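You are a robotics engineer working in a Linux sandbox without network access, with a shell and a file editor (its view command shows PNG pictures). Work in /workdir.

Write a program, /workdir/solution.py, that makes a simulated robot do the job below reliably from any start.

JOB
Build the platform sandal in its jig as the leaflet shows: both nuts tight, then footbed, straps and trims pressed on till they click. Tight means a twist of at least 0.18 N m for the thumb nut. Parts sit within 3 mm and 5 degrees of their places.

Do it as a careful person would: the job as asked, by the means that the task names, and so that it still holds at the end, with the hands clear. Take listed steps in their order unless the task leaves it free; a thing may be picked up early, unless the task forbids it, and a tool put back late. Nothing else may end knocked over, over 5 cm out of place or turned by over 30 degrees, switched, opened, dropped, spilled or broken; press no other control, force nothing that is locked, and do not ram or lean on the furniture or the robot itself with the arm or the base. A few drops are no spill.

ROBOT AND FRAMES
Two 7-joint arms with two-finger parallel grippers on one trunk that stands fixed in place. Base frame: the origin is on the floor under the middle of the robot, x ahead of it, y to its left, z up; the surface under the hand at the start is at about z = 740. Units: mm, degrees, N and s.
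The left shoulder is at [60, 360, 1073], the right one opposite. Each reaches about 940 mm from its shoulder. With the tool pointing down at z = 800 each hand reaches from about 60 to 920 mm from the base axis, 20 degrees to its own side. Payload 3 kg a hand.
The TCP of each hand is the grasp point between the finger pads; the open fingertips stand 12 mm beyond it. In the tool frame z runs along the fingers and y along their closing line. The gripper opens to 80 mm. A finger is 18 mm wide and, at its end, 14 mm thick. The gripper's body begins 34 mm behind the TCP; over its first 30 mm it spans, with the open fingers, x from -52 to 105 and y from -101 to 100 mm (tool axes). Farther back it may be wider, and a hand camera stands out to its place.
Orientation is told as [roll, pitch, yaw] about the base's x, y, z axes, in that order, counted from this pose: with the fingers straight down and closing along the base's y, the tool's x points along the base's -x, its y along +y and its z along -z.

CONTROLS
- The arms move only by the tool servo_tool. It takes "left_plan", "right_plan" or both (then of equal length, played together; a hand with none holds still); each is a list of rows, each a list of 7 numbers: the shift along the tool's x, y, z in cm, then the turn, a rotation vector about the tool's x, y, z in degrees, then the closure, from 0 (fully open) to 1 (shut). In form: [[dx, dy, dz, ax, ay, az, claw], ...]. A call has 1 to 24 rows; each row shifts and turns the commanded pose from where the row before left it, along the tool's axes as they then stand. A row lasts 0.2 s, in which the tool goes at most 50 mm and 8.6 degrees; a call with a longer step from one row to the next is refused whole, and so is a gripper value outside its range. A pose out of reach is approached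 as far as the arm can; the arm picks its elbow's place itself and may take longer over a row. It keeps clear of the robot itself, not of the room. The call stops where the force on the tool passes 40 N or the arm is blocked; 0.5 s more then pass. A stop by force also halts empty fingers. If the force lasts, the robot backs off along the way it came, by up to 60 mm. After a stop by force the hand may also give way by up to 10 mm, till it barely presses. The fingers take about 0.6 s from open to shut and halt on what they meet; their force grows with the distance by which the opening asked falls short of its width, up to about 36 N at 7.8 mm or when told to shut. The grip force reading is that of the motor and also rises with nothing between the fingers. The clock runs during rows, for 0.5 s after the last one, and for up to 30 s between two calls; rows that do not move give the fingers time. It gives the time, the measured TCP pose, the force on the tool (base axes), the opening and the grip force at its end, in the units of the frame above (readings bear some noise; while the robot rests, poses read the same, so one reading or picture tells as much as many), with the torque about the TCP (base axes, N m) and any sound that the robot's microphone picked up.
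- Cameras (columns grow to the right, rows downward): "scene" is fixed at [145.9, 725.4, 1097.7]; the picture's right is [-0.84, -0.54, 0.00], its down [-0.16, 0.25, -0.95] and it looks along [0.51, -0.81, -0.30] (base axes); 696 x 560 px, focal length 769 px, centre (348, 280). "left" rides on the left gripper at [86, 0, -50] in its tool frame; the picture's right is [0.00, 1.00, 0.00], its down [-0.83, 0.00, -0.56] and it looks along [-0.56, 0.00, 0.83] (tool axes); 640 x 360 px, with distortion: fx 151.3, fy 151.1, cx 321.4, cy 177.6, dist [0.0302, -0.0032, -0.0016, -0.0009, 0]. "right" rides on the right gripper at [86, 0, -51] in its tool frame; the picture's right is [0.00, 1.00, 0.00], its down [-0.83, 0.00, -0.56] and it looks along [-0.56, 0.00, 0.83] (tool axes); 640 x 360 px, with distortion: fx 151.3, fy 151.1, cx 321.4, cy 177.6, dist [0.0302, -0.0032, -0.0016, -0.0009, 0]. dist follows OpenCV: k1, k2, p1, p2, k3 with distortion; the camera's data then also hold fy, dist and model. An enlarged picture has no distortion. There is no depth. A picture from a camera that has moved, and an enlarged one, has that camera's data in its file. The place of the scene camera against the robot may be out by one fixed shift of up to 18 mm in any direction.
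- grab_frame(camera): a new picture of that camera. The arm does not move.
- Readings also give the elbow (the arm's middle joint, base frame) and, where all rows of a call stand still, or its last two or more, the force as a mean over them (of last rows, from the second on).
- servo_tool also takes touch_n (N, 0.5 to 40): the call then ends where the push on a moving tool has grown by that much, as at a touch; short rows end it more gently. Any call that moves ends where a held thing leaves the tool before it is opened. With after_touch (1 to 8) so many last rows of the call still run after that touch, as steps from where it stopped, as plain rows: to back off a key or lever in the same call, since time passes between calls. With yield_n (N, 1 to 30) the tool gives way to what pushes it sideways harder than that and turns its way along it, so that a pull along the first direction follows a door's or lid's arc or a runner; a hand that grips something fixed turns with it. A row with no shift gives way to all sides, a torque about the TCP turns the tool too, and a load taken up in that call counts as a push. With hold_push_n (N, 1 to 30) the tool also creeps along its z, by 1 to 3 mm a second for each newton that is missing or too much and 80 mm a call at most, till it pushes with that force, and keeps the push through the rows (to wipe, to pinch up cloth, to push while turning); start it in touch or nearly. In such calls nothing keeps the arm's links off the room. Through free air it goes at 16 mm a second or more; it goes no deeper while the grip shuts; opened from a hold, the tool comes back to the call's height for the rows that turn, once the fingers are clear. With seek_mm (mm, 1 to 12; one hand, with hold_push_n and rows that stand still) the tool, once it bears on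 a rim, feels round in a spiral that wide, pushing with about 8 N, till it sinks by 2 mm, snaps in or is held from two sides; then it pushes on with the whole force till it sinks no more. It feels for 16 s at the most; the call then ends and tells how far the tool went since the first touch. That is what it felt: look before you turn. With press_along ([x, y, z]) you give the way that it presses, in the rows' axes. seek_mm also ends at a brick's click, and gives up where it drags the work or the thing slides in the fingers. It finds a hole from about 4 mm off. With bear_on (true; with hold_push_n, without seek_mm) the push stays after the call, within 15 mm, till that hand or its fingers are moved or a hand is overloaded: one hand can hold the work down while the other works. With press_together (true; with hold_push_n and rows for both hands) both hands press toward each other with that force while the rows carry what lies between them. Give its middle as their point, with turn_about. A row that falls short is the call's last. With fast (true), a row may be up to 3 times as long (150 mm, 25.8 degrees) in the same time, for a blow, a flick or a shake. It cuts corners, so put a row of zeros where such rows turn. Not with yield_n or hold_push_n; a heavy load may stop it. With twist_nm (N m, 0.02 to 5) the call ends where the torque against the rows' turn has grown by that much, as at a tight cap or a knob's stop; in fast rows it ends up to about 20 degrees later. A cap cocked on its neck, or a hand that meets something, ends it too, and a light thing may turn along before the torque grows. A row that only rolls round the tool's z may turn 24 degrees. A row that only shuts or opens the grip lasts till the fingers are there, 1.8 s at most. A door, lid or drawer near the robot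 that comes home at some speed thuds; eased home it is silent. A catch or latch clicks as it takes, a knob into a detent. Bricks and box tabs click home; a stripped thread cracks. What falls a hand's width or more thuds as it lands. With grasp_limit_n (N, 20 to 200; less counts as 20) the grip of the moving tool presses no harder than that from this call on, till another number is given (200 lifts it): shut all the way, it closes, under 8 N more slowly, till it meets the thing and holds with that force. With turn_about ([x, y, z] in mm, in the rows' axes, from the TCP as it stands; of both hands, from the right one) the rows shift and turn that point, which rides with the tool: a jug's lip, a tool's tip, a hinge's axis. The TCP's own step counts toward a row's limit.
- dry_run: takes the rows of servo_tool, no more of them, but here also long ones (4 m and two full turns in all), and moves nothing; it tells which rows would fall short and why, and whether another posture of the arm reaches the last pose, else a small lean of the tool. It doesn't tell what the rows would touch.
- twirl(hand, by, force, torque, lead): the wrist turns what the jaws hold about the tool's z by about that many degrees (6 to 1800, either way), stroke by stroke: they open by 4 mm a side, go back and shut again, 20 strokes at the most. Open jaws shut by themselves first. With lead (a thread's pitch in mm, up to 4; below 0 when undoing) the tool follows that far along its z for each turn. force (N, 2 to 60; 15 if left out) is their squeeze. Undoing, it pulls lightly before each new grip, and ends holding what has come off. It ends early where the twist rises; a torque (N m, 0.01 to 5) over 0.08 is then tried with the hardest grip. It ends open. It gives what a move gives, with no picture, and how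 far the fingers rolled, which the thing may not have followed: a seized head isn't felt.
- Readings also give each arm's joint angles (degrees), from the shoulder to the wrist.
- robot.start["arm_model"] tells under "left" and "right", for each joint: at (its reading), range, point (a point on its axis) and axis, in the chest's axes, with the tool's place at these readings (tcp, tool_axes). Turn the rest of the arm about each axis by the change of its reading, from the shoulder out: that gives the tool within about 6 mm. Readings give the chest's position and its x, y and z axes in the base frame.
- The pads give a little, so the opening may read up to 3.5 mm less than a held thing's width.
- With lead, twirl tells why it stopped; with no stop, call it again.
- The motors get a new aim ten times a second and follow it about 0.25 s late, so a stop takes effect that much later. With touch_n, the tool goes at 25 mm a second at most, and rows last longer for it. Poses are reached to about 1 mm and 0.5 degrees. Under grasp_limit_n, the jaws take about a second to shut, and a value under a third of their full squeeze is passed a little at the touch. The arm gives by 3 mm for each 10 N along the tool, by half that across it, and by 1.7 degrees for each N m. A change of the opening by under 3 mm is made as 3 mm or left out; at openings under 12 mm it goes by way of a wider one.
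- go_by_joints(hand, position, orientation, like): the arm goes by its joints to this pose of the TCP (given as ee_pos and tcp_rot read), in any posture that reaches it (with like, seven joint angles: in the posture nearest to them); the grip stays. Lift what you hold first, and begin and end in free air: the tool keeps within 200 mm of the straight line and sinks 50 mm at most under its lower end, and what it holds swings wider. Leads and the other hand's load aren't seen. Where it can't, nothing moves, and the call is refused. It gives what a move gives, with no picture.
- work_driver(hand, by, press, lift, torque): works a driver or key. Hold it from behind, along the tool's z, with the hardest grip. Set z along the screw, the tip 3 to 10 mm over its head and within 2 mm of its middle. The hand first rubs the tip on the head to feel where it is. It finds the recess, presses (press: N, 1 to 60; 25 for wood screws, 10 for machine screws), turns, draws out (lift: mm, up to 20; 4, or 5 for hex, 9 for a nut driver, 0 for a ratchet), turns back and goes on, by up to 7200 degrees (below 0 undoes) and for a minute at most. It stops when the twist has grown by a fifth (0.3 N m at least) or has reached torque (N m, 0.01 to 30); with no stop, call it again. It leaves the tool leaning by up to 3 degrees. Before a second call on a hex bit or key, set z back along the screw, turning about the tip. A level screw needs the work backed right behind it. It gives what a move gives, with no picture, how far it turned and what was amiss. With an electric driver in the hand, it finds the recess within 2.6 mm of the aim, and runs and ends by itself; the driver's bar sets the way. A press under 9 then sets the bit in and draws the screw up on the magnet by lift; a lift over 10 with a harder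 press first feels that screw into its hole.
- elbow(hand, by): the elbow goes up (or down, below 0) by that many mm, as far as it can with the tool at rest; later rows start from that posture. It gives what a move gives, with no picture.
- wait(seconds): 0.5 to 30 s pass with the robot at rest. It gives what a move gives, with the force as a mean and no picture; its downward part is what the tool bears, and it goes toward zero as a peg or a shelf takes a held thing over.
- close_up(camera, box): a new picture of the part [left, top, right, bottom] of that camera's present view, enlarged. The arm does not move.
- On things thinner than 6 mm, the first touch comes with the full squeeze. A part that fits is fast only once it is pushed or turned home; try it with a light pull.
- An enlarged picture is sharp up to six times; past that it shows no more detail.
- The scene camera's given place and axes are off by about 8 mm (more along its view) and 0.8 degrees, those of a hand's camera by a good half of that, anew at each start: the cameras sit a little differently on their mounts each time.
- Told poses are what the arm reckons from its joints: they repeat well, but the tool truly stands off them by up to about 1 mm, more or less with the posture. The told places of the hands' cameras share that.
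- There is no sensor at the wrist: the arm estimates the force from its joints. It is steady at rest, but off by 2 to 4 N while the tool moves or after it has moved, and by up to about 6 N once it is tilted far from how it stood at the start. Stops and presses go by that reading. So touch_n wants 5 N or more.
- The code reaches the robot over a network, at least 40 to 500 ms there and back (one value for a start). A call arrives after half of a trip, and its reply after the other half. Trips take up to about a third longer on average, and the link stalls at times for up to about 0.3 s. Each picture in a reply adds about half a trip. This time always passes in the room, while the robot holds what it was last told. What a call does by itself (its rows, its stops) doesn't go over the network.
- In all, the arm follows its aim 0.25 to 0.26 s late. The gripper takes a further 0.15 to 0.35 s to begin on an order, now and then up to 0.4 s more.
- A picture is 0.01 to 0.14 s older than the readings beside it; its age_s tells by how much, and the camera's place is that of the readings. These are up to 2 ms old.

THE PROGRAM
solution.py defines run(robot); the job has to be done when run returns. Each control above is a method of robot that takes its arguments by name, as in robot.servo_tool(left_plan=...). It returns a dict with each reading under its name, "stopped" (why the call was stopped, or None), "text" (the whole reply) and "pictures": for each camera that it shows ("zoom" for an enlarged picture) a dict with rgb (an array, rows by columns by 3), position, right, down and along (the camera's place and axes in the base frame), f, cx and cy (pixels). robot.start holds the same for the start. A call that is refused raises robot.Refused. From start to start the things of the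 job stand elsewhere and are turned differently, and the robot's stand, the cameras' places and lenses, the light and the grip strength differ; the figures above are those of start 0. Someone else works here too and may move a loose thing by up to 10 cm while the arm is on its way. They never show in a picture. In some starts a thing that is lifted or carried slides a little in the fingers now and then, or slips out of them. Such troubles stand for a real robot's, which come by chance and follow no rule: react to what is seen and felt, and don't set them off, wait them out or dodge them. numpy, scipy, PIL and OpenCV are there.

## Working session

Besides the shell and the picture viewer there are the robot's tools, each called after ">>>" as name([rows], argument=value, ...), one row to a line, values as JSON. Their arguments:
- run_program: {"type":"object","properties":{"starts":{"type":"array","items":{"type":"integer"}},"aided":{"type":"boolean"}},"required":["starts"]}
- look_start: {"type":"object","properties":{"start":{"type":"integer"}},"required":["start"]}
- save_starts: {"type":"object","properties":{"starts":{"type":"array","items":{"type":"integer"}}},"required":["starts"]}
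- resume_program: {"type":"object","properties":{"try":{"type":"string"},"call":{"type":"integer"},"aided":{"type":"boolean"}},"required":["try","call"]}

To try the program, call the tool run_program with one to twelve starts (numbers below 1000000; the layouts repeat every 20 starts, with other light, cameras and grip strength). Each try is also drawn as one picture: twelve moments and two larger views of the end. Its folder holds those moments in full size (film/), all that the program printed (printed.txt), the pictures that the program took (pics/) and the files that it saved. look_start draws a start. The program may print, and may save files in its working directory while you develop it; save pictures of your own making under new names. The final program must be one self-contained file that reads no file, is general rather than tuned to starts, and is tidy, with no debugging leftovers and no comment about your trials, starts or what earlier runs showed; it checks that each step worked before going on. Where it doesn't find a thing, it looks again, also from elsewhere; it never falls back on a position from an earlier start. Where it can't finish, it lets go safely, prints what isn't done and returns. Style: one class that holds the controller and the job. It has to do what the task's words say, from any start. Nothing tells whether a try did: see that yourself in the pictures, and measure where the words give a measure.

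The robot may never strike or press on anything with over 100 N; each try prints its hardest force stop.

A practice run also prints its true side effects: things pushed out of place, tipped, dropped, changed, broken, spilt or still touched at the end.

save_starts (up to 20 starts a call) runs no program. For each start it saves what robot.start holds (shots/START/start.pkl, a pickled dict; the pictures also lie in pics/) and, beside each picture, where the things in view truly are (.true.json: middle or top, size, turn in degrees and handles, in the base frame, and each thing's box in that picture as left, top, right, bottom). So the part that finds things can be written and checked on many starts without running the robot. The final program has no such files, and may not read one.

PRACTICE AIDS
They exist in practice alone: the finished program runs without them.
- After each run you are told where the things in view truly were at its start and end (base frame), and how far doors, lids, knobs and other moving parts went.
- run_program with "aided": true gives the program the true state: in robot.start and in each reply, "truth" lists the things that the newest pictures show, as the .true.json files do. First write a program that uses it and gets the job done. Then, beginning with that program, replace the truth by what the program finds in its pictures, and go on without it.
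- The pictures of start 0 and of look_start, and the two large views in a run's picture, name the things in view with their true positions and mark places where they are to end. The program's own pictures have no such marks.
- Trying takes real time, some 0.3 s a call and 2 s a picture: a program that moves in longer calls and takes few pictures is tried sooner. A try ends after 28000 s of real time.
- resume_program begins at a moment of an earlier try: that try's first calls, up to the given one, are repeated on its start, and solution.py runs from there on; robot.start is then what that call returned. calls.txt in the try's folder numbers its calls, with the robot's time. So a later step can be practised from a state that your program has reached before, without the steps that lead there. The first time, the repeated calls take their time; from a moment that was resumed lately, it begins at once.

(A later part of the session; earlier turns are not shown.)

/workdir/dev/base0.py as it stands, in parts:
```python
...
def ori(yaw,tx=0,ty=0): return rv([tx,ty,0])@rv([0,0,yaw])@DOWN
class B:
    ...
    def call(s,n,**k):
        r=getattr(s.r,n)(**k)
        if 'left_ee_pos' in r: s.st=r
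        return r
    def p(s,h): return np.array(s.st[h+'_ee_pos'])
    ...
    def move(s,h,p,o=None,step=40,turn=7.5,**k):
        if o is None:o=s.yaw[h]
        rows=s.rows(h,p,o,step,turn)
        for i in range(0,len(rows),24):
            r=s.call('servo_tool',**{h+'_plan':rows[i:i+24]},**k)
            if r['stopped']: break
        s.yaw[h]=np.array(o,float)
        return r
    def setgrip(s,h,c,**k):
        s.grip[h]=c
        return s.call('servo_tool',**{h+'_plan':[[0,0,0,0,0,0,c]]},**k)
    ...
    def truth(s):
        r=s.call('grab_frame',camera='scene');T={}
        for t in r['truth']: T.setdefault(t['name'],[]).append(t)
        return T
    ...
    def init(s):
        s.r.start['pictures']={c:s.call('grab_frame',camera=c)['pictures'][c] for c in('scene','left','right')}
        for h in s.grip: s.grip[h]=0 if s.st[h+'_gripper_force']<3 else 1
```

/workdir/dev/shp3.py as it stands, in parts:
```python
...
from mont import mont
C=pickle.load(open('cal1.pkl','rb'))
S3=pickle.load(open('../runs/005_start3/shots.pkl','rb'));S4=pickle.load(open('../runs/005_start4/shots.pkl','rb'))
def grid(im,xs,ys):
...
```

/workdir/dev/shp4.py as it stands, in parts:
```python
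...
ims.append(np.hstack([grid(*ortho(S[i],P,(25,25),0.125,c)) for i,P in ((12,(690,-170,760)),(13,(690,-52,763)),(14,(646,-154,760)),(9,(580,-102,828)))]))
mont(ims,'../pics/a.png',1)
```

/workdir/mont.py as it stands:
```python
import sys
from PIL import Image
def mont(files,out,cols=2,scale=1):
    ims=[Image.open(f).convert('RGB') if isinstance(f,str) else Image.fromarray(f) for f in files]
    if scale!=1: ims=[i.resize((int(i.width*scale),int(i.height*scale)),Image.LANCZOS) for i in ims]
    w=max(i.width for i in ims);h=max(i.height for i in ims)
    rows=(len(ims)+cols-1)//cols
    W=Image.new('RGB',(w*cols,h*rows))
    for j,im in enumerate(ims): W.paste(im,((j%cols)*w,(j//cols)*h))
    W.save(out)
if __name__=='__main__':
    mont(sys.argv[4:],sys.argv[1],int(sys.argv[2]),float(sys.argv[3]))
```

```bash
cd /workdir; cat dev/base0.py - > solution.py <<'E'
np.set_printoptions(precision=2,suppress=True,linewidth=200)
def run(robot):
    b=B(robot);t0=time.time();b.init()
    def tr(*ns):
        T=b.truth()
        for n in ns: print('   TRUE',n,[(t['centre'],t['yaw'],t['tilt']) for t in T.get(n,[])])
        return T
    o=np.array([580,-30,0.]);h='right'
    P=o+[0,-22,0];b.grip[h]=0.5
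    b.move(h,P+[0,0,900],[60,0,0])
    R=ori(60);C=P+[0,0,900.]
    def go(q,n=1):
        nonlocal C
        d=R.T@(q-C)/10/n;C=q
        b.call('servo_tool',right_plan=[[*map(float,d),0,0,0,.5]]*n);print(C-P,'err',b.p(h)-C,b.st[h+'_tcp_rot'],b.st[h+'_joint angles'])
    rng=np.random.default_rng(1)
    for i in range(4):
        go(P+[0,0,900]+rng.uniform(-25,25,3),2);go(P+[0,0,900.],2);go(P+[0,0,890.],2)
    b.call('wait',seconds=3);print('wait',b.p(h)-C)
    def turn(a,n,c):
        out=[]
        for i in range(n):
            b.call('servo_tool',right_plan=[[0,0,0,0,0,a,c]]);out.append((b.st[h+'_tcp_rot'][2],b.st[h+'_ft_torque'][2],b.st[h+'_grip_width']))
        print(np.array(out).T)
    turn(3,5,.5);turn(-3,5,.5)
    b.move(h,P+[0,0,832],[49+15,0,0],step=20);b.setgrip(h,1);tr('thumb nut')
    turn(2,14,1);tr('thumb nut');turn(-2,16,1);tr('thumb nut')
    b.setgrip(h,.5);b.yaw[h][0]=b.st[h+'_tcp_rot'][2];b.move(h,P+[0,0,900]);b.move(h,[480,-300,900])
    h='left';P=o+[0,82,0];b.grip[h]=.5
    b.move(h,P+[0,0,900],[-20,0,0]);b.move(h,P+[0,0,832],step=20);b.setgrip(h,1)
    out=[]
    for i in range(12):
        b.call('servo_tool',left_plan=[[0,0,0,0,0,-2,1]]);out.append((b.st[h+'_tcp_rot'][2],b.st[h+'_ft_torque'][2],b.st[h+'_grip_width']))
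    print(np.array(out).T);tr('thumb nut')
    print(time.time()-t0)
E
```

```text
(no output)
```

>>> resume_program(try="007_start10", call=99, aided=true)

```text
start 10: the program ran to its end; ended at 531 s after 81 calls; force stops 0; side effects: sandal nut1 is still touched; picture: runs/010_start10/film.png
truly, at the start (base frame, mm): platform layer middle [655.0, 260.0, 756.0], turned 0.0 degrees; platform layer middle [655.0, -210.0, 756.0], turned 0.0 degrees; platform layer middle [655.0, -320.0, 756.0], turned 0.0 degrees; platform layer middle [655.0, 150.0, 756.0], turned 0.0 degrees; platform layer middle [655.0, 370.0, 756.0], turned 0.0 degrees; thumb nut middle [697.0, 66.0, 755.0], turned 99.0 degrees; thumb nut middle [676.0, -117.0, 755.0], turned 0.0 degrees; sandal footbed middle [655.0, -430.0, 758.0], turned 0.0 degrees; toe strap middle [763.0, 28.0, 778.0], turned 0.0 degrees; instep strap middle [782.0, -74.0, 763.0], turned -7.0 degrees; daisy trim middle [690.0, -2.0, 758.0], turned 90.0 degrees; strap button middle [690.0, -58.0, 757.0], turned 90.0 degrees; napkin middle [640.0, 561.0, 756.0], its own corners [[776.0, 560.0, 741.0], [677.0, 520.0, 742.0], [550.0, 622.0, 741.0], [656.0, 683.0, 741.0]], 31% lying open; sandal outsole middle [580.0, -30.0, 789.0], turned -90.0 degrees; sandal project board middle [655.0, -30.0, 748.0], turned -90.0 degrees
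truly, at the end (base frame, mm): platform layer middle [581.0, -30.0, 788.0], turned -89.0 degrees; platform layer middle [580.0, -30.0, 776.0], turned -89.0 degrees; platform layer middle [580.0, -29.0, 764.0], turned -89.0 degrees; platform layer middle [580.0, -30.0, 800.0], turned -89.0 degrees; platform layer middle [581.0, -29.0, 812.0], turned -89.0 degrees; thumb nut middle [579.0, 52.0, 823.0], turned 110.0 degrees; thumb nut middle [580.0, -52.0, 823.0], turned -2.0 degrees; sandal footbed middle [655.0, -430.0, 758.0], turned 0.0 degrees; toe strap middle [763.0, 28.0, 778.0], turned 0.0 degrees; instep strap middle [782.0, -74.0, 763.0], turned -141.0 degrees; daisy trim middle [690.0, -2.0, 758.0], turned 90.0 degrees; strap button middle [690.0, -58.0, 757.0], turned 90.0 degrees; sandal outsole middle [580.0, -30.0, 789.0], turned -89.0 degrees; sandal project board middle [655.0, -30.0, 748.0], turned -90.0 degrees; sandal leaflet middle [925.0, -48.0, 873.0], turned -90.0 degrees; laundry tub middle [670.0, -642.0, 785.0], turned 0.0 degrees
 [0.2, -0.2, 60.0] [25.0, 22.2, 5.8, 115.4, -2.8, 42.4, -27.5]
[  0.   0. 890.] err [-0.5  0.3  0.1] [0.2, -0.1, 60.0] [25.1, 23.3, 5.7, 115.4, -3.1, 41.4, -27.3]
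[ 22.43  -9.41 896.17] err [-0.03 -0.29  0.13] [0.3, -0.1, 60.0] [23.6, 24.9, 5.4, 111.8, -2.9, 43.5, -29.4]
[  0.   0. 900.] err [-0.1  0.1  0.4] [0.1, -0.2, 60.0] [24.9, 22.2, 5.9, 115.3, -3.1, 42.5, -27.3]
[  0.   0. 890.] err [-0.2 -0.2  0. ] [0.2, -0.1, 60.0] [24.9, 23.4, 5.9, 115.4, -3.2, 41.4, -27.3]
[ 16.39  -4.54 902.48] err [-0.69  0.24  0.62] [0.2, -0.1, 60.0] [24.0, 23.7, 5.8, 112.5, -2.9, 44.0, -28.5]
[  0.   0. 900.] err [-0.2  0.   0.2] [0.2, -0.2, 60.0] [24.7, 22.3, 6.1, 115.3, -3.1, 42.5, -27.3]
[  0.   0. 890.] err [-0.3  0.   0.1] [0.2, -0.1, 60.0] [24.7, 23.4, 6.1, 115.4, -3.3, 41.4, -27.2]
[-23.62  12.68 901.91] err [-0.78 -0.38  0.19] [0.2, -0.1, 59.9] [26.1, 20.1, 6.9, 118.4, -3.3, 41.5, -24.9]
[  0.   0. 900.] err [ 0.5 -0.2  1. ] [0.2, -0.2, 60.0] [24.5, 22.3, 6.3, 115.1, -3.1, 42.7, -27.4]
[  0.   0. 890.] err [-0.1  0.1 -0.1] [0.2, -0.1, 60.0] [24.6, 23.4, 6.2, 115.3, -3.4, 41.4, -27.1]
wait [-0.1  0.2  0.1]
[[57.   54.3  51.   48.1  44.9 ]
 [ 0.07  0.01  0.05  0.08  0.09]
 [40.5  40.5  40.5  40.5  40.5 ]]
[[48.1  51.3  54.1  57.   60.1 ]
 [ 0.08  0.15  0.14  0.03  0.01]
 [40.5  40.5  40.5  40.5  40.5 ]]
   TRUE thumb nut [([580.0, 53.0, 823.0], 85.0, 0), ([580.0, -51.0, 823.0], -11.0, 0)]
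[[61.8  59.8  58.1  56.4  54.5  52.4  50.5  48.7  46.5  44.6  42.6  40.7  38.8  36.6 ]
 [-0.03 -0.03  0.18  0.23  0.32  0.38  0.36  0.42  0.48  0.46  0.6   0.67  0.68  0.73]
 [24.   23.5  23.5  23.5  23.5  23.5  23.5  23.5  23.5  23.5  23.5  23.5  23.5  24.  ]]
   TRUE thumb nut [([581.0, 53.0, 823.0], 85.0, 0), ([580.0, -51.0, 823.0], -26.0, 0)]
[[38.   39.7  41.4  43.4  45.3  47.3  49.4  51.2  53.4  55.4  57.5  59.5  61.7  63.6  65.6  67.7 ]
 [ 0.28  0.24 -0.01 -0.09 -0.25 -0.28 -0.37 -0.28 -0.28 -0.2  -0.22 -0.12 -0.07 -0.05 -0.04 -0.02]
 [23.8  23.5  23.5  23.5  23.5  23.5  23.5  23.5  23.5  23.5  23.5  23.5  23.5  23.5  23.5  23.5 ]]
   TRUE thumb nut [([579.0, 53.0, 823.0], 86.0, 0), ([580.0, -51.0, 823.0], -2.0, 0)]
[[-18.7  -16.4  -14.4  -12.3  -10.4   -8.1   -6.2   -4.1   -2.    -0.1    1.9    3.7 ]
 [ -0.18  -0.21  -0.07  -0.22  -0.11  -0.06  -0.01  -0.08   0.02   0.02   0.04   0.02]
 [ 24.    24.    24.    24.    24.    24.    24.    24.    24.    24.    24.    24.  ]]
   TRUE thumb nut [([579.0, 52.0, 823.0], 110.0, 0), ([580.0, -52.0, 823.0], -2.0, 0)]
155.74636840820312
```

```bash
cd /workdir; d=$(ls -d runs/* | tail -1); cut -c1-330 $d/printed.txt | head -16
```

```text
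[  0.59  22.52 882.21] err [-0.29  0.18  0.79] [0.2, -0.1, 60.0] [26.8, 25.9, 5.8, 112.6, -3.6, 41.7, -25.2]
[  0.   0. 900.] err [-0.3  0.2  0.6] [0.2, -0.2, 60.0] [25.0, 22.2, 5.8, 115.4, -2.8, 42.4, -27.5]
[  0.   0. 890.] err [-0.5  0.3  0.1] [0.2, -0.1, 60.0] [25.1, 23.3, 5.7, 115.4, -3.1, 41.4, -27.3]
[ 22.43  -9.41 896.17] err [-0.03 -0.29  0.13] [0.3, -0.1, 60.0] [23.6, 24.9, 5.4, 111.8, -2.9, 43.5, -29.4]
[  0.   0. 900.] err [-0.1  0.1  0.4] [0.1, -0.2, 60.0] [24.9, 22.2, 5.9, 115.3, -3.1, 42.5, -27.3]
[  0.   0. 890.] err [-0.2 -0.2  0. ] [0.2, -0.1, 60.0] [24.9, 23.4, 5.9, 115.4, -3.2, 41.4, -27.3]
[ 16.39  -4.54 902.48] err [-0.69  0.24  0.62] [0.2, -0.1, 60.0] [24.0, 23.7, 5.8, 112.5, -2.9, 44.0, -28.5]
[  0.   0. 900.] err [-0.2  0.   0.2] [0.2, -0.2, 60.0] [24.7, 22.3, 6.1, 115.3, -3.1, 42.5, -27.3]
[  0.   0. 890.] err [-0.3  0.   0.1] [0.2, -0.1, 60.0] [24.7, 23.4, 6.1, 115.4, -3.3, 41.4, -27.2]
[-23.62  12.68 901.91] err [-0.78 -0.38  0.19] [0.2, -0.1, 59.9] [26.1, 20.1, 6.9, 118.4, -3.3, 41.5, -24.9]
[  0.   0. 900.] err [ 0.5 -0.2  1. ] [0.2, -0.2, 60.0] [24.5, 22.3, 6.3, 115.1, -3.1, 42.7, -27.4]
[  0.   0. 890.] err [-0.1  0.1 -0.1] [0.2, -0.1, 60.0] [24.6, 23.4, 6.2, 115.3, -3.4, 41.4, -27.1]
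wait [-0.1  0.2  0.1]
[[57.   54.3  51.   48.1  44.9 ]
 [ 0.07  0.01  0.05  0.08  0.09]
 [40.5  40.5  40.5  40.5  40.5 ]]
```

```bash
df -h /workdir | tail -1; cd /workdir; mkdir -p src; cat > src/a_shapes.py <<'E'
"""Builds the platform sandal of the leaflet with two arms and their hand cameras.

Units are mm, degrees and N.  A pose is a 4 x 4 matrix in the base frame.  A part's own frame has
its origin in the middle of its underside and z up; a sole's x points to its toe.
"""
import itertools
from types import SimpleNamespace

import cv2
import numpy as np
from scipy import fft, ndimage
from scipy.interpolate import CubicSpline
from scipy.spatial.transform import Rotation

# The kit, as the leaflet shows it.
LAYER_ORDER = ("blue", "yellow", "blue", "yellow", "blue")
SOLE_HALF = [(-112, 0), (-110.4, 10), (-104.7, 20), (-96, 27.1), (-84, 30.9), (-72, 31), (-54, 29.4),
             (-30, 28), (-6, 29.7), (12, 32.6), (30, 37), (45, 40.2), (60, 41.1), (78, 39.2),
             (90, 34.7), (102, 24.9), (108.3, 15.5), (112, 0)]
OUTSOLE, LAYER, FOOTBED, NUT = 8.0, 12.0, 16.0, 10.0    # thicknesses
STUDS, STUD_TOP, PITCH = (22.0, -82.0), 78.0, 1.25
TAB = 8.0
STRAPS = {
    "toe": SimpleNamespace(slot=60.0, hold=27.0, height=57.0, trim="daisy", half=[
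        (33.5, 0), (33.5, 8), (34, 18), (32, 30), (24, 41), (12, 47), (0, 48.5)]),
    "instep": SimpleNamespace(slot=-30.0, hold=52.0, height=83.0, trim="button", half=[
        (21, 0), (21, 8), (23, 26), (26, 46), (25, 60), (16, 71), (0, 74.5)]),
}

# Colour cues: weights of log red, green and blue that fall from a part to its surroundings.
BLUE, YELLOW, RED, DARK, LIGHT, ANY = np.array([
    (-0.8, 0, 0.8), (0.2, 0.8, -1), (1, -1, 0), (-0.3, -0.3, -0.3), (0.3, 0.3, 0.3), (0, 0, 0)])

UP = np.array([0.0, 0.0, 1.0])


def turn(vector):
    """The rotation matrix of a rotation vector in degrees."""
    return Rotation.from_rotvec(vector, degrees=True).as_matrix()


def rotvec(matrix):
    return Rotation.from_matrix(matrix[:3, :3]).as_rotvec(degrees=True)


def frame(shift=(0, 0, 0), rotation=(0, 0, 0)):
    """A pose from a position and a rotation vector or matrix."""
    pose = np.eye(4)
    pose[:3, :3] = turn(rotation) if np.ndim(rotation) == 1 else rotation
    pose[:3, 3] = shift
    return pose


def inverse(pose):
    return frame(-pose[:3, :3].T @ pose[:3, 3], pose[:3, :3].T)


def placed(pose, points):
    return np.asarray(points, float) @ pose[:3, :3].T + pose[:3, 3]


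def unit(vectors):
    return vectors / np.maximum(np.linalg.norm(vectors, axis=-1, keepdims=True), 1e-9)


def spaced(line, step):
    """Evenly spaced points along an open polyline."""
    way = np.r_[0, np.cumsum(np.linalg.norm(np.diff(line, axis=0), axis=1))]
    at = np.linspace(0, way[-1], int(way[-1] / step) + 2)
    return np.column_stack([np.interp(at, way, column) for column in line.T])


def smooth(knots, step, ends="not-a-knot"):
    """Evenly spaced points on the spline through the knots."""
    way = np.r_[0, np.cumsum(np.linalg.norm(np.diff(knots, axis=0), axis=1))]
    return spaced(CubicSpline(way, knots, bc_type=ends)(np.linspace(0, way[-1], 600)), step)


def ring(radius, count=24, x=0.0):
    angle = np.linspace(0, 2 * np.pi, count, endpoint=False)
    return np.column_stack([x + radius * np.cos(angle), radius * np.sin(angle)])


def oblong(x0, x1, y0, y1):
    return np.array([(x0, y0), (x1, y0), (x1, y1), (x0, y1)], float)


def at_height(points, z):
    return np.column_stack([points, np.full(len(points), z)])


def prism(outline, low, high, cue, step=2.0, top=None, axes=np.eye(3)):
    """Samples of the edges of an upright prism over an anticlockwise outline.

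    A sample has a point, a tangent, the normals of its two faces and a colour cue.  It shows where
    just one of the faces is in sight; a crease (the upper rim, if `top` gives its cue) shows always.
    """
    ahead = np.roll(outline, -1, axis=0)
    tangents = at_height(unit(ahead - outline), 0)
    walls = np.cross(tangents, UP)
    rows = []
    for a, b, tangent, wall, before in zip(outline, ahead, tangents, walls, np.roll(walls, 1, axis=0)):
        count = max(1, round(np.linalg.norm(b - a) / step))
        for point in a + (b - a) * (np.arange(count)[:, None] + 0.5) / count:
            rows.append([[*point, high], tangent, UP, wall, cue if top is None else top, top is not None])
            if low < high:
                rows.append([[*point, low], tangent, -UP, wall, cue, False])
        for z in np.arange(low + step / 2, high, step):
            rows.append([[*a, z], UP, before, wall, cue, False])
    point, tangent, one, two, cues, crease = (np.array(column) for column in zip(*rows))
    return dict(point=point @ axes, tangent=tangent @ axes, one=one @ axes, two=two @ axes, cue=cues,
                crease=crease)


def opening(outline, z, cue, step=1.0):
    """The rim of a hole or slot."""
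    return prism(outline[::-1], z, z, cue, step, top=cue)


def filled(outline, step=1.5):
    """A grid of points inside an outline."""
    low, high = outline.min(axis=0), outline.max(axis=0)
    grid = itertools.product(np.arange(low[0], high[0], step), np.arange(low[1], high[1], step))
    contour = outline.astype(np.float32)
    return np.array([point for point in grid if cv2.pointPolygonTest(contour, point, False) >= 0])


def shape(pieces, outline, low, high, **more):
    """A flat part: its edges, the face it shows from above and a cloud of points that bounds it."""
    edges = {key: np.concatenate([piece[key] for piece in pieces]) for key in pieces[0]}
    cloud = np.vstack([at_height(filled(outline), high), at_height(outline, high), at_height(outline, low)])
    return SimpleNamespace(**edges, outline=outline, face=high, cloud=cloud, skin=None, **more)


def strap_shape(half):
    """An arch 26 wide (x) and 3 thick, with a narrower tab at each foot."""
    half = np.array(half, float)
    line = smooth(np.vstack([half[1:], half[-2:0:-1] * (-1, 1)]), 2.5, ((1, (0, 1)), (1, (0, -1))))
    along = unit(np.gradient(line, axis=0))
    normal = along[:, ::-1] * (1, -1)
    axes = np.array([(0, 1, 0), (0, 0, 1), (1, 0, 0)], float)
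    outer, inner = line + 1.5 * normal, line - 1.5 * normal
    pieces = [prism(np.vstack([outer, inner[::-1]]), -13, 13, RED, axes=axes)]
    cells = [(np.array([outer[i], outer[i + 1], inner[i + 1], inner[i]]), 13) for i in range(len(line) - 1)]
    for foot in (half[0, 0], -half[0, 0]):
        tab = oblong(foot - 1.5, foot + 1.5, 0, half[1, 1])
        pieces.append(prism(tab, -10, 10, RED, 1.0, axes=axes))
        cells.append((tab, 10))
    edges = {key: np.concatenate([piece[key] for piece in pieces]) for key in pieces[0]}
    skin = np.array([np.vstack([at_height(cell, -w), at_height(cell, w)]) @ axes for cell, w in cells])
    middle = spaced(np.vstack([half[0], line, half[0] * (-1, 1)]), 1.5)
    cloud = np.vstack([at_height(middle, w) for w in np.linspace(-13, 13, 15)]) @ axes
    return SimpleNamespace(**edges, skin=skin, cloud=cloud, line=at_height(line, 0) @ axes,
                           normal=at_height(normal, 0) @ axes)


def kit_shapes():
    half = np.array(SOLE_HALF, float)
    sole = smooth(np.vstack([half * (1, -1), half[-2::-1]]), 3.0, "periodic")[:-1]
    holes = [opening(ring(4.6, 28, x), LAYER, ANY) for x in STUDS]
    slots = [opening(oblong(s.slot - 10.6, s.slot + 10.6, y - 2.4, y + 2.4), FOOTBED, LIGHT)
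             for s in STRAPS.values() for y in (s.half[0][0], -s.half[0][0])]
    petal = smooth(np.array([(11.6, -4.8), (15.4, -4.4), (18, -2.2), (18.7, 0), (18, 2.2), (15.4, 4.4),
                             (11.6, 4.8)]), 1.5)[:-1]
    petals = np.vstack([petal @ turn([0, 0, angle])[:2, :2].T for angle in range(0, 360, 45)])
    nut, button = ring(13, 12), ring(11)
    shapes = dict(
        outsole=shape([prism(sole, 0, OUTSOLE, DARK, 3)], sole, 0, OUTSOLE, period=360),
        blue=shape([prism(sole, 0, LAYER, BLUE, 3), *holes], sole, 0, LAYER, period=360),
        yellow=shape([prism(sole, 0, LAYER, YELLOW, 3), *holes], sole, 0, LAYER, period=360),
        footbed=shape([prism(sole, 0, FOOTBED, RED, 3, top=ANY), *slots], sole, 0, FOOTBED, period=360),
        nut=shape([prism(nut, 0, NUT, YELLOW, 1, top=ANY), opening(ring(4.3), NUT, LIGHT)], nut, 0, NUT,
                  period=30),
        daisy=shape([prism(petals, 8, 13, ANY, 1.5, top=ANY), prism(ring(6), 13, 15, YELLOW, 1.5)], petals,
                    0, 13, period=45),
        button=shape([prism(button, 0, 10, YELLOW, 1.4)], button, 0, 10, period=15))
    return shapes | {name: strap_shape(strap.half) for name, strap in STRAPS.items()}


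E
cat > src/c_vision.py <<'E'
    # ---- Fitting a part's edges to pictures ----

    def camera(self, view, lens=None):
        """The true pose of the camera that took the view."""
        return view.told @ (self.lens[view.hand] if lens is None else lens)

    def project(self, view, points, camera=None):
        local = placed(inverse(self.camera(view) if camera is None else camera), points)
        return view.centre + view.f * local[..., :2] / np.maximum(local[..., 2:], 5.0)

    @staticmethod
    def sample(image, pixels):
        pixels = pixels.astype(np.float32)
        if pixels.ndim == 2:
            return SandalBuilder.sample(image, pixels[:, None])[:, 0]
        return cv2.remap(image, pixels[..., 0], pixels[..., 1], cv2.INTER_LINEAR)

    @staticmethod
    def blurred(view, sigma):
        if sigma not in view.blurs:
            view.blurs[sigma] = cv2.GaussianBlur(view.rgb.astype(np.float32), (0, 0), sigma)
        return view.blurs[sigma]

    def cover(self, view, solids):
        """A mask of the pixels on which convex solids (given by their corners) fall."""
        mask = np.zeros(view.rgb.shape[:2], np.uint8)
        for corners in solids:
            pixels = np.clip(self.project(view, corners), -3000, 3000)
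            cv2.fillConvexPoly(mask, cv2.convexHull(np.round(pixels * 8).astype(np.int32)), 1, shift=3)
        return mask

    def shown_edges(self, view, model, pose):
        """The edge samples that should show: their indices, pixels and outward normals."""
        eye = placed(inverse(pose), self.camera(view)[:3, 3]) - model.point
        one, two = ((face * eye).sum(axis=1) > 0 for face in (model.one, model.two))
        index = np.flatnonzero((one ^ two) | (model.crease & one))
        point = model.point[index]
        pixels, ahead, outside = (self.project(view, placed(pose, point + 0.1 * step)) for step in
                                  (0, model.tangent[index], model.one[index] + model.two[index]))
        normals = unit(ahead - pixels)[:, ::-1] * (1, -1)
        walls = self.project(view, placed(pose, point + 0.1 * model.two[index]))
        outside = np.where(model.crease[index, None], walls, outside)
        normals *= np.where(((outside - pixels) * normals).sum(axis=1) < 0, -1, 1)[:, None]
        keep = self.sample(view.free, pixels) > 0
        if model.skin is not None:
            keep &= self.sample(self.cover(view, placed(pose, model.skin)), pixels + 3 * normals) == 0
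        return index[keep], pixels[keep], normals[keep]

    def match(self, view, model, pose, reach):
        """For each shown edge sample, the likeliest edge of the picture within `reach` pixels."""
        index, pixels, normals = self.shown_edges(view, model, pose)
        if len(index) < 10:
            return None
        fine = reach <= 3
        step = reach / 8
        offsets = np.arange(-11, 12) * step
        image = self.blurred(view, 0.8 if fine else 1.5 if reach < 16 else 3.0)
        line = self.sample(image, pixels[:, None] + offsets[:, None] * normals[:, None])
        if fine:
            strength = np.linalg.norm(line[:, 1:-5] - line[:, 5:-1], axis=2) / (line.mean(axis=(1, 2))[:, None] + 30)
        else:
            line = np.log(line + 12)
            drop = sum(line[:, 3 - k:20 - k] - line[:, 3 + k:20 + k] for k in (1, 2, 3)) / 3
            cue = model.cue[index]
            signed = np.einsum("nsc,nc->ns", drop, cue)
            contrast = np.linalg.norm(drop, axis=2) * 0.4
            strength = np.where(cue.any(axis=1)[:, None], np.maximum(signed, 0) + 0.15 * contrast, contrast)
        best = np.argmax(strength * np.exp(-0.5 * (offsets[3:-3] / reach) ** 2), axis=1)
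        rows, inner = np.arange(len(best)), np.clip(best, 1, 15)
        before, peak, after = (strength[rows, inner + k] for k in (-1, 0, 1))
        shift = np.clip(0.5 * (before - after) / np.minimum(before - 2 * peak + after, -1e-6), -1, 1)
        weight = peak ** 2 / (peak ** 2 + (0.04 if fine else 0.08) ** 2) * (best == inner)
        offset = (inner - 8 + shift) * step
        return SimpleNamespace(view=view, index=index, points=model.point[index], normals=normals,
                               found=pixels + offset[:, None] * normals, offset=offset, weight=weight)

    def misfit(self, match, pose, lens=None):
        pixels = self.project(match.view, placed(pose, match.points), self.camera(match.view, lens))
        return ((pixels - match.found) * match.normals).sum(axis=1)

    @staticmethod
    def solve(misfits, weights, start, spread, scale, rounds=3):
        """Robust least squares; `spread` is how far each unknown is expected to be from zero."""
        x = np.array(start, float)
        for _ in range(rounds):
            error = misfits(x)
            slopes = np.column_stack([(misfits(x + step) - error) / 0.01 for step in 0.01 * np.eye(len(x))])
            weight = weights / (1 + (error / scale) ** 2) ** 2 / (3 * scale) ** 2
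            x -= np.linalg.solve(slopes.T @ (slopes * weight[:, None]) + np.diag(spread ** -2.0),
                                 slopes.T @ (weight * error) + x / spread ** 2)
        return x

    def fit(self, views, kind, guess, spread, about=None, reaches=(12, 8, 5, 3, 2)):
        """Refines a pose; gives it with the share of its edges that the pictures confirm.

        `spread` is the doubt in the guess: shifts and turns along the axes of the frame `about`.
        """
        model = self.shapes[kind]
        if about is None:
            about = frame(placed(guess, model.cloud.mean(axis=0)))
        local = inverse(about) @ guess

        def posed(x):
            return about @ frame(x[:3], x[3:]) @ local

        x = np.zeros(6)
        for reach in (*reaches, None):
            matches = [self.match(view, model, posed(x), reach or 3) for view in views]
            matches = [match for match in matches if match]
            if not matches:
                return guess, 0.0
            weights = np.concatenate([match.weight for match in matches])
            if reach:
                x = self.solve(lambda y: np.concatenate([self.misfit(m, posed(y)) for m in matches]),
                               weights, x, np.array(spread, float), reach / 2, rounds=2)
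        offsets = np.concatenate([match.offset for match in matches])
        return posed(x), float(np.mean(weights * np.exp(-(offsets / 1.5) ** 2)))

E
cat > dev/off.py <<'E'
import sys,pickle,numpy as np,cv2
sys.path.append('/workdir')
np.set_printoptions(precision=2,suppress=True,linewidth=170)
src=open('/workdir/src/a_shapes.py').read()+'class SandalBuilder:\n'+open('/workdir/src/c_vision.py').read()
exec(src)
def mkview(s,hand=None):
    A=np.array([s['right'],s['down'],s['along']]).T;U,_,V=np.linalg.svd(A)
    free=np.zeros(s['rgb'].shape[:2],np.uint8);free[4:-4,4:-4]=1
    return SimpleNamespace(hand=hand or s['hand'],told=frame(s['position'],U@V),f=s['f'],centre=np.array([s['cx'],s['cy']]),rgb=s['rgb'],blurs={},free=free)
def overlay(b,v,kind,pose,k=2):
    im=cv2.resize(v.rgb,None,fx=k,fy=k,interpolation=cv2.INTER_CUBIC)
    _,px,_=b.shown_edges(v,b.shapes[kind],pose)
    for p in px: cv2.circle(im,tuple(np.round(((p+.5)*k-.5)*4).astype(int)),4,(0,255,0),-1,shift=2)
    return im
E
cat > dev/fitstrap.py <<'E'
from off import *
from mont import mont
from scipy.optimize import least_squares
C=pickle.load(open('cal1.pkl','rb'))
b=SandalBuilder();b.shapes=kit_shapes();b.lens={}
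V={}
for run in('005_start3','005_start4'):
    S=pickle.load(open(f'../runs/{run}/shots.pkl','rb'));c=C[run,'right']
    s=S[0];A=mkview(s).told[:3,:3];b.lens[run]=frame(A.T@s['R']@c[:3],c[3:])
    for n in('toe','instep'): V[run,n]=[mkview(s,run) for s in S if s['tag']==n+' strap']
def lying(x,y,a,h): return frame((x,y,763),(0,0,a))@frame(rotation=(0,90,0))@frame((0,0,-h/2))
G={('005_start3','toe'):[lying(756,13,a,57) for a in range(90,180,10)],('005_start3','instep'):[frame((763,-88,750))],('005_start4','toe'):[frame((763,-72,750))],('005_start4','instep'):[lying(770,-151,a,83) for a in range(60,120,10)]}
P={}
for k,gs in G.items():
    P[k],q=max((b.fit(V[k],k[1],g,(5,5,2,2,2,5),reaches=(24,16,12,8,5,3)) for g in gs),key=lambda r:r[1]);print(k,q,P[k][:3,3],P[k][:3,2])
ims=[]
from scipy.spatial import cKDTree
for n in('toe','instep'):
    half=np.array(STRAPS[n].half,float);ks=[k for k in G if k[1]==n]
    for it,reach in enumerate((12,8,8,5,5,5,3,3,3,3)):
        m0=b.shapes[n]=strap_shape(half)
        for k in ks: P[k],q=b.fit(V[k],n,P[k],(5,5,1,1,1,5),reaches=(reach,))
        M=[(k,b.match(v,m0,P[k],reach)) for k in ks for v in V[k]]
        def line(h): return smooth(np.vstack([h[1:],h[-2:0:-1]*(-1,1)]),0.2,((1,(0,1)),(1,(0,-1))))
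        l0=line(half);tree=cKDTree(l0)
        idx=[tree.query(m.points[:,1:])[1]/(len(l0)-1) for k,m in M]
        def mk(x):
            h=half.copy();h[2:6]+=x[:8].reshape(4,2);h[6,1]+=x[8];h[1,1]+=x[9];return h
        def res(x):
            l=line(mk(x));out=[]
            for (k,m),u in zip(M,idx):
                d=np.column_stack([np.interp(u,np.linspace(0,1,len(l)),l[:,j])-np.interp(u,np.linspace(0,1,len(l0)),l0[:,j]) for j in(0,1)])
                pts=m.points.copy();band=pts[:,2]>half[1,1]-.5
                pts[band,1:]+=d[band]
                pts[:,0]+=np.sign(pts[:,0])*np.where(abs(abs(pts[:,0])-13)<.01,x[10],np.where((abs(abs(pts[:,0])-10)<.01),x[11],0))
                pts[:,1:]+=x[12]*(m0.two[m.index][:,1:])
                j=ks.index(k);T=P[k]@frame(x[13+6*j:16+6*j],x[16+6*j:19+6*j])
                out.append(((b.project(m.view,placed(T,pts))-m.found)*m.normals).sum(1))
            return np.concatenate(out)
        x=b.solve(res,np.concatenate([m.weight for k,m in M]),np.zeros(25),np.r_[np.ones(8)*.5,np.ones(17)],reach/2)
        half=mk(x)
    print(n,half.round(1).tolist(),'w,tabw,thick',x[10:13],[P[k][:3,3] for k in ks],q)
    b.shapes[n]=strap_shape(half)
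    for k in ks: ims+=[overlay(b,V[k][i],n,P[k]) [:,280:1000] for i in(1,4)]
mont(ims,'../pics/a.png',4,0.68)
E
cd dev; python3 fitstrap.py
```

```text
/dev/vda        252G  1.7G   80G   3% /
('005_start3', 'toe') 0.545117432777442 [773.24  -9.41 761.73] [-0.6  0.8  0. ]
('005_start3', 'instep') 0.55592538338875 [764.   -88.28 749.57] [0.   0.01 1.  ]
('005_start4', 'toe') 0.41621657380353283 [763.6  -71.4  747.53] [ 0.   -0.01  1.  ]
('005_start4', 'instep') 0.6004864846752409 [ 772.74 -192.39  760.99] [-0.07  1.    0.  ]
toe [[33.5, 0.0], [33.5, 8.3], [33.0, 17.9], [30.4, 29.4], [23.3, 40.3], [11.9, 46.7], [0.0, 48.3]] w,tabw,thick [-0.55  0.15  0.05] [array([773.06,  -9.47, 761.65]), array([762.85, -72.03, 749.02])] 0.5700919256629341
instep [[21.0, 0.0], [21.0, 7.8], [22.5, 26.1], [25.5, 46.1], [24.9, 60.1], [16.0, 70.9], [0.0, 74.5]] w,tabw,thick [-0.56  0.21  0.06] [array([763.78, -88.05, 749.95]), array([ 772.54, -192.42,  761.04])] 0.6308846955400027
```

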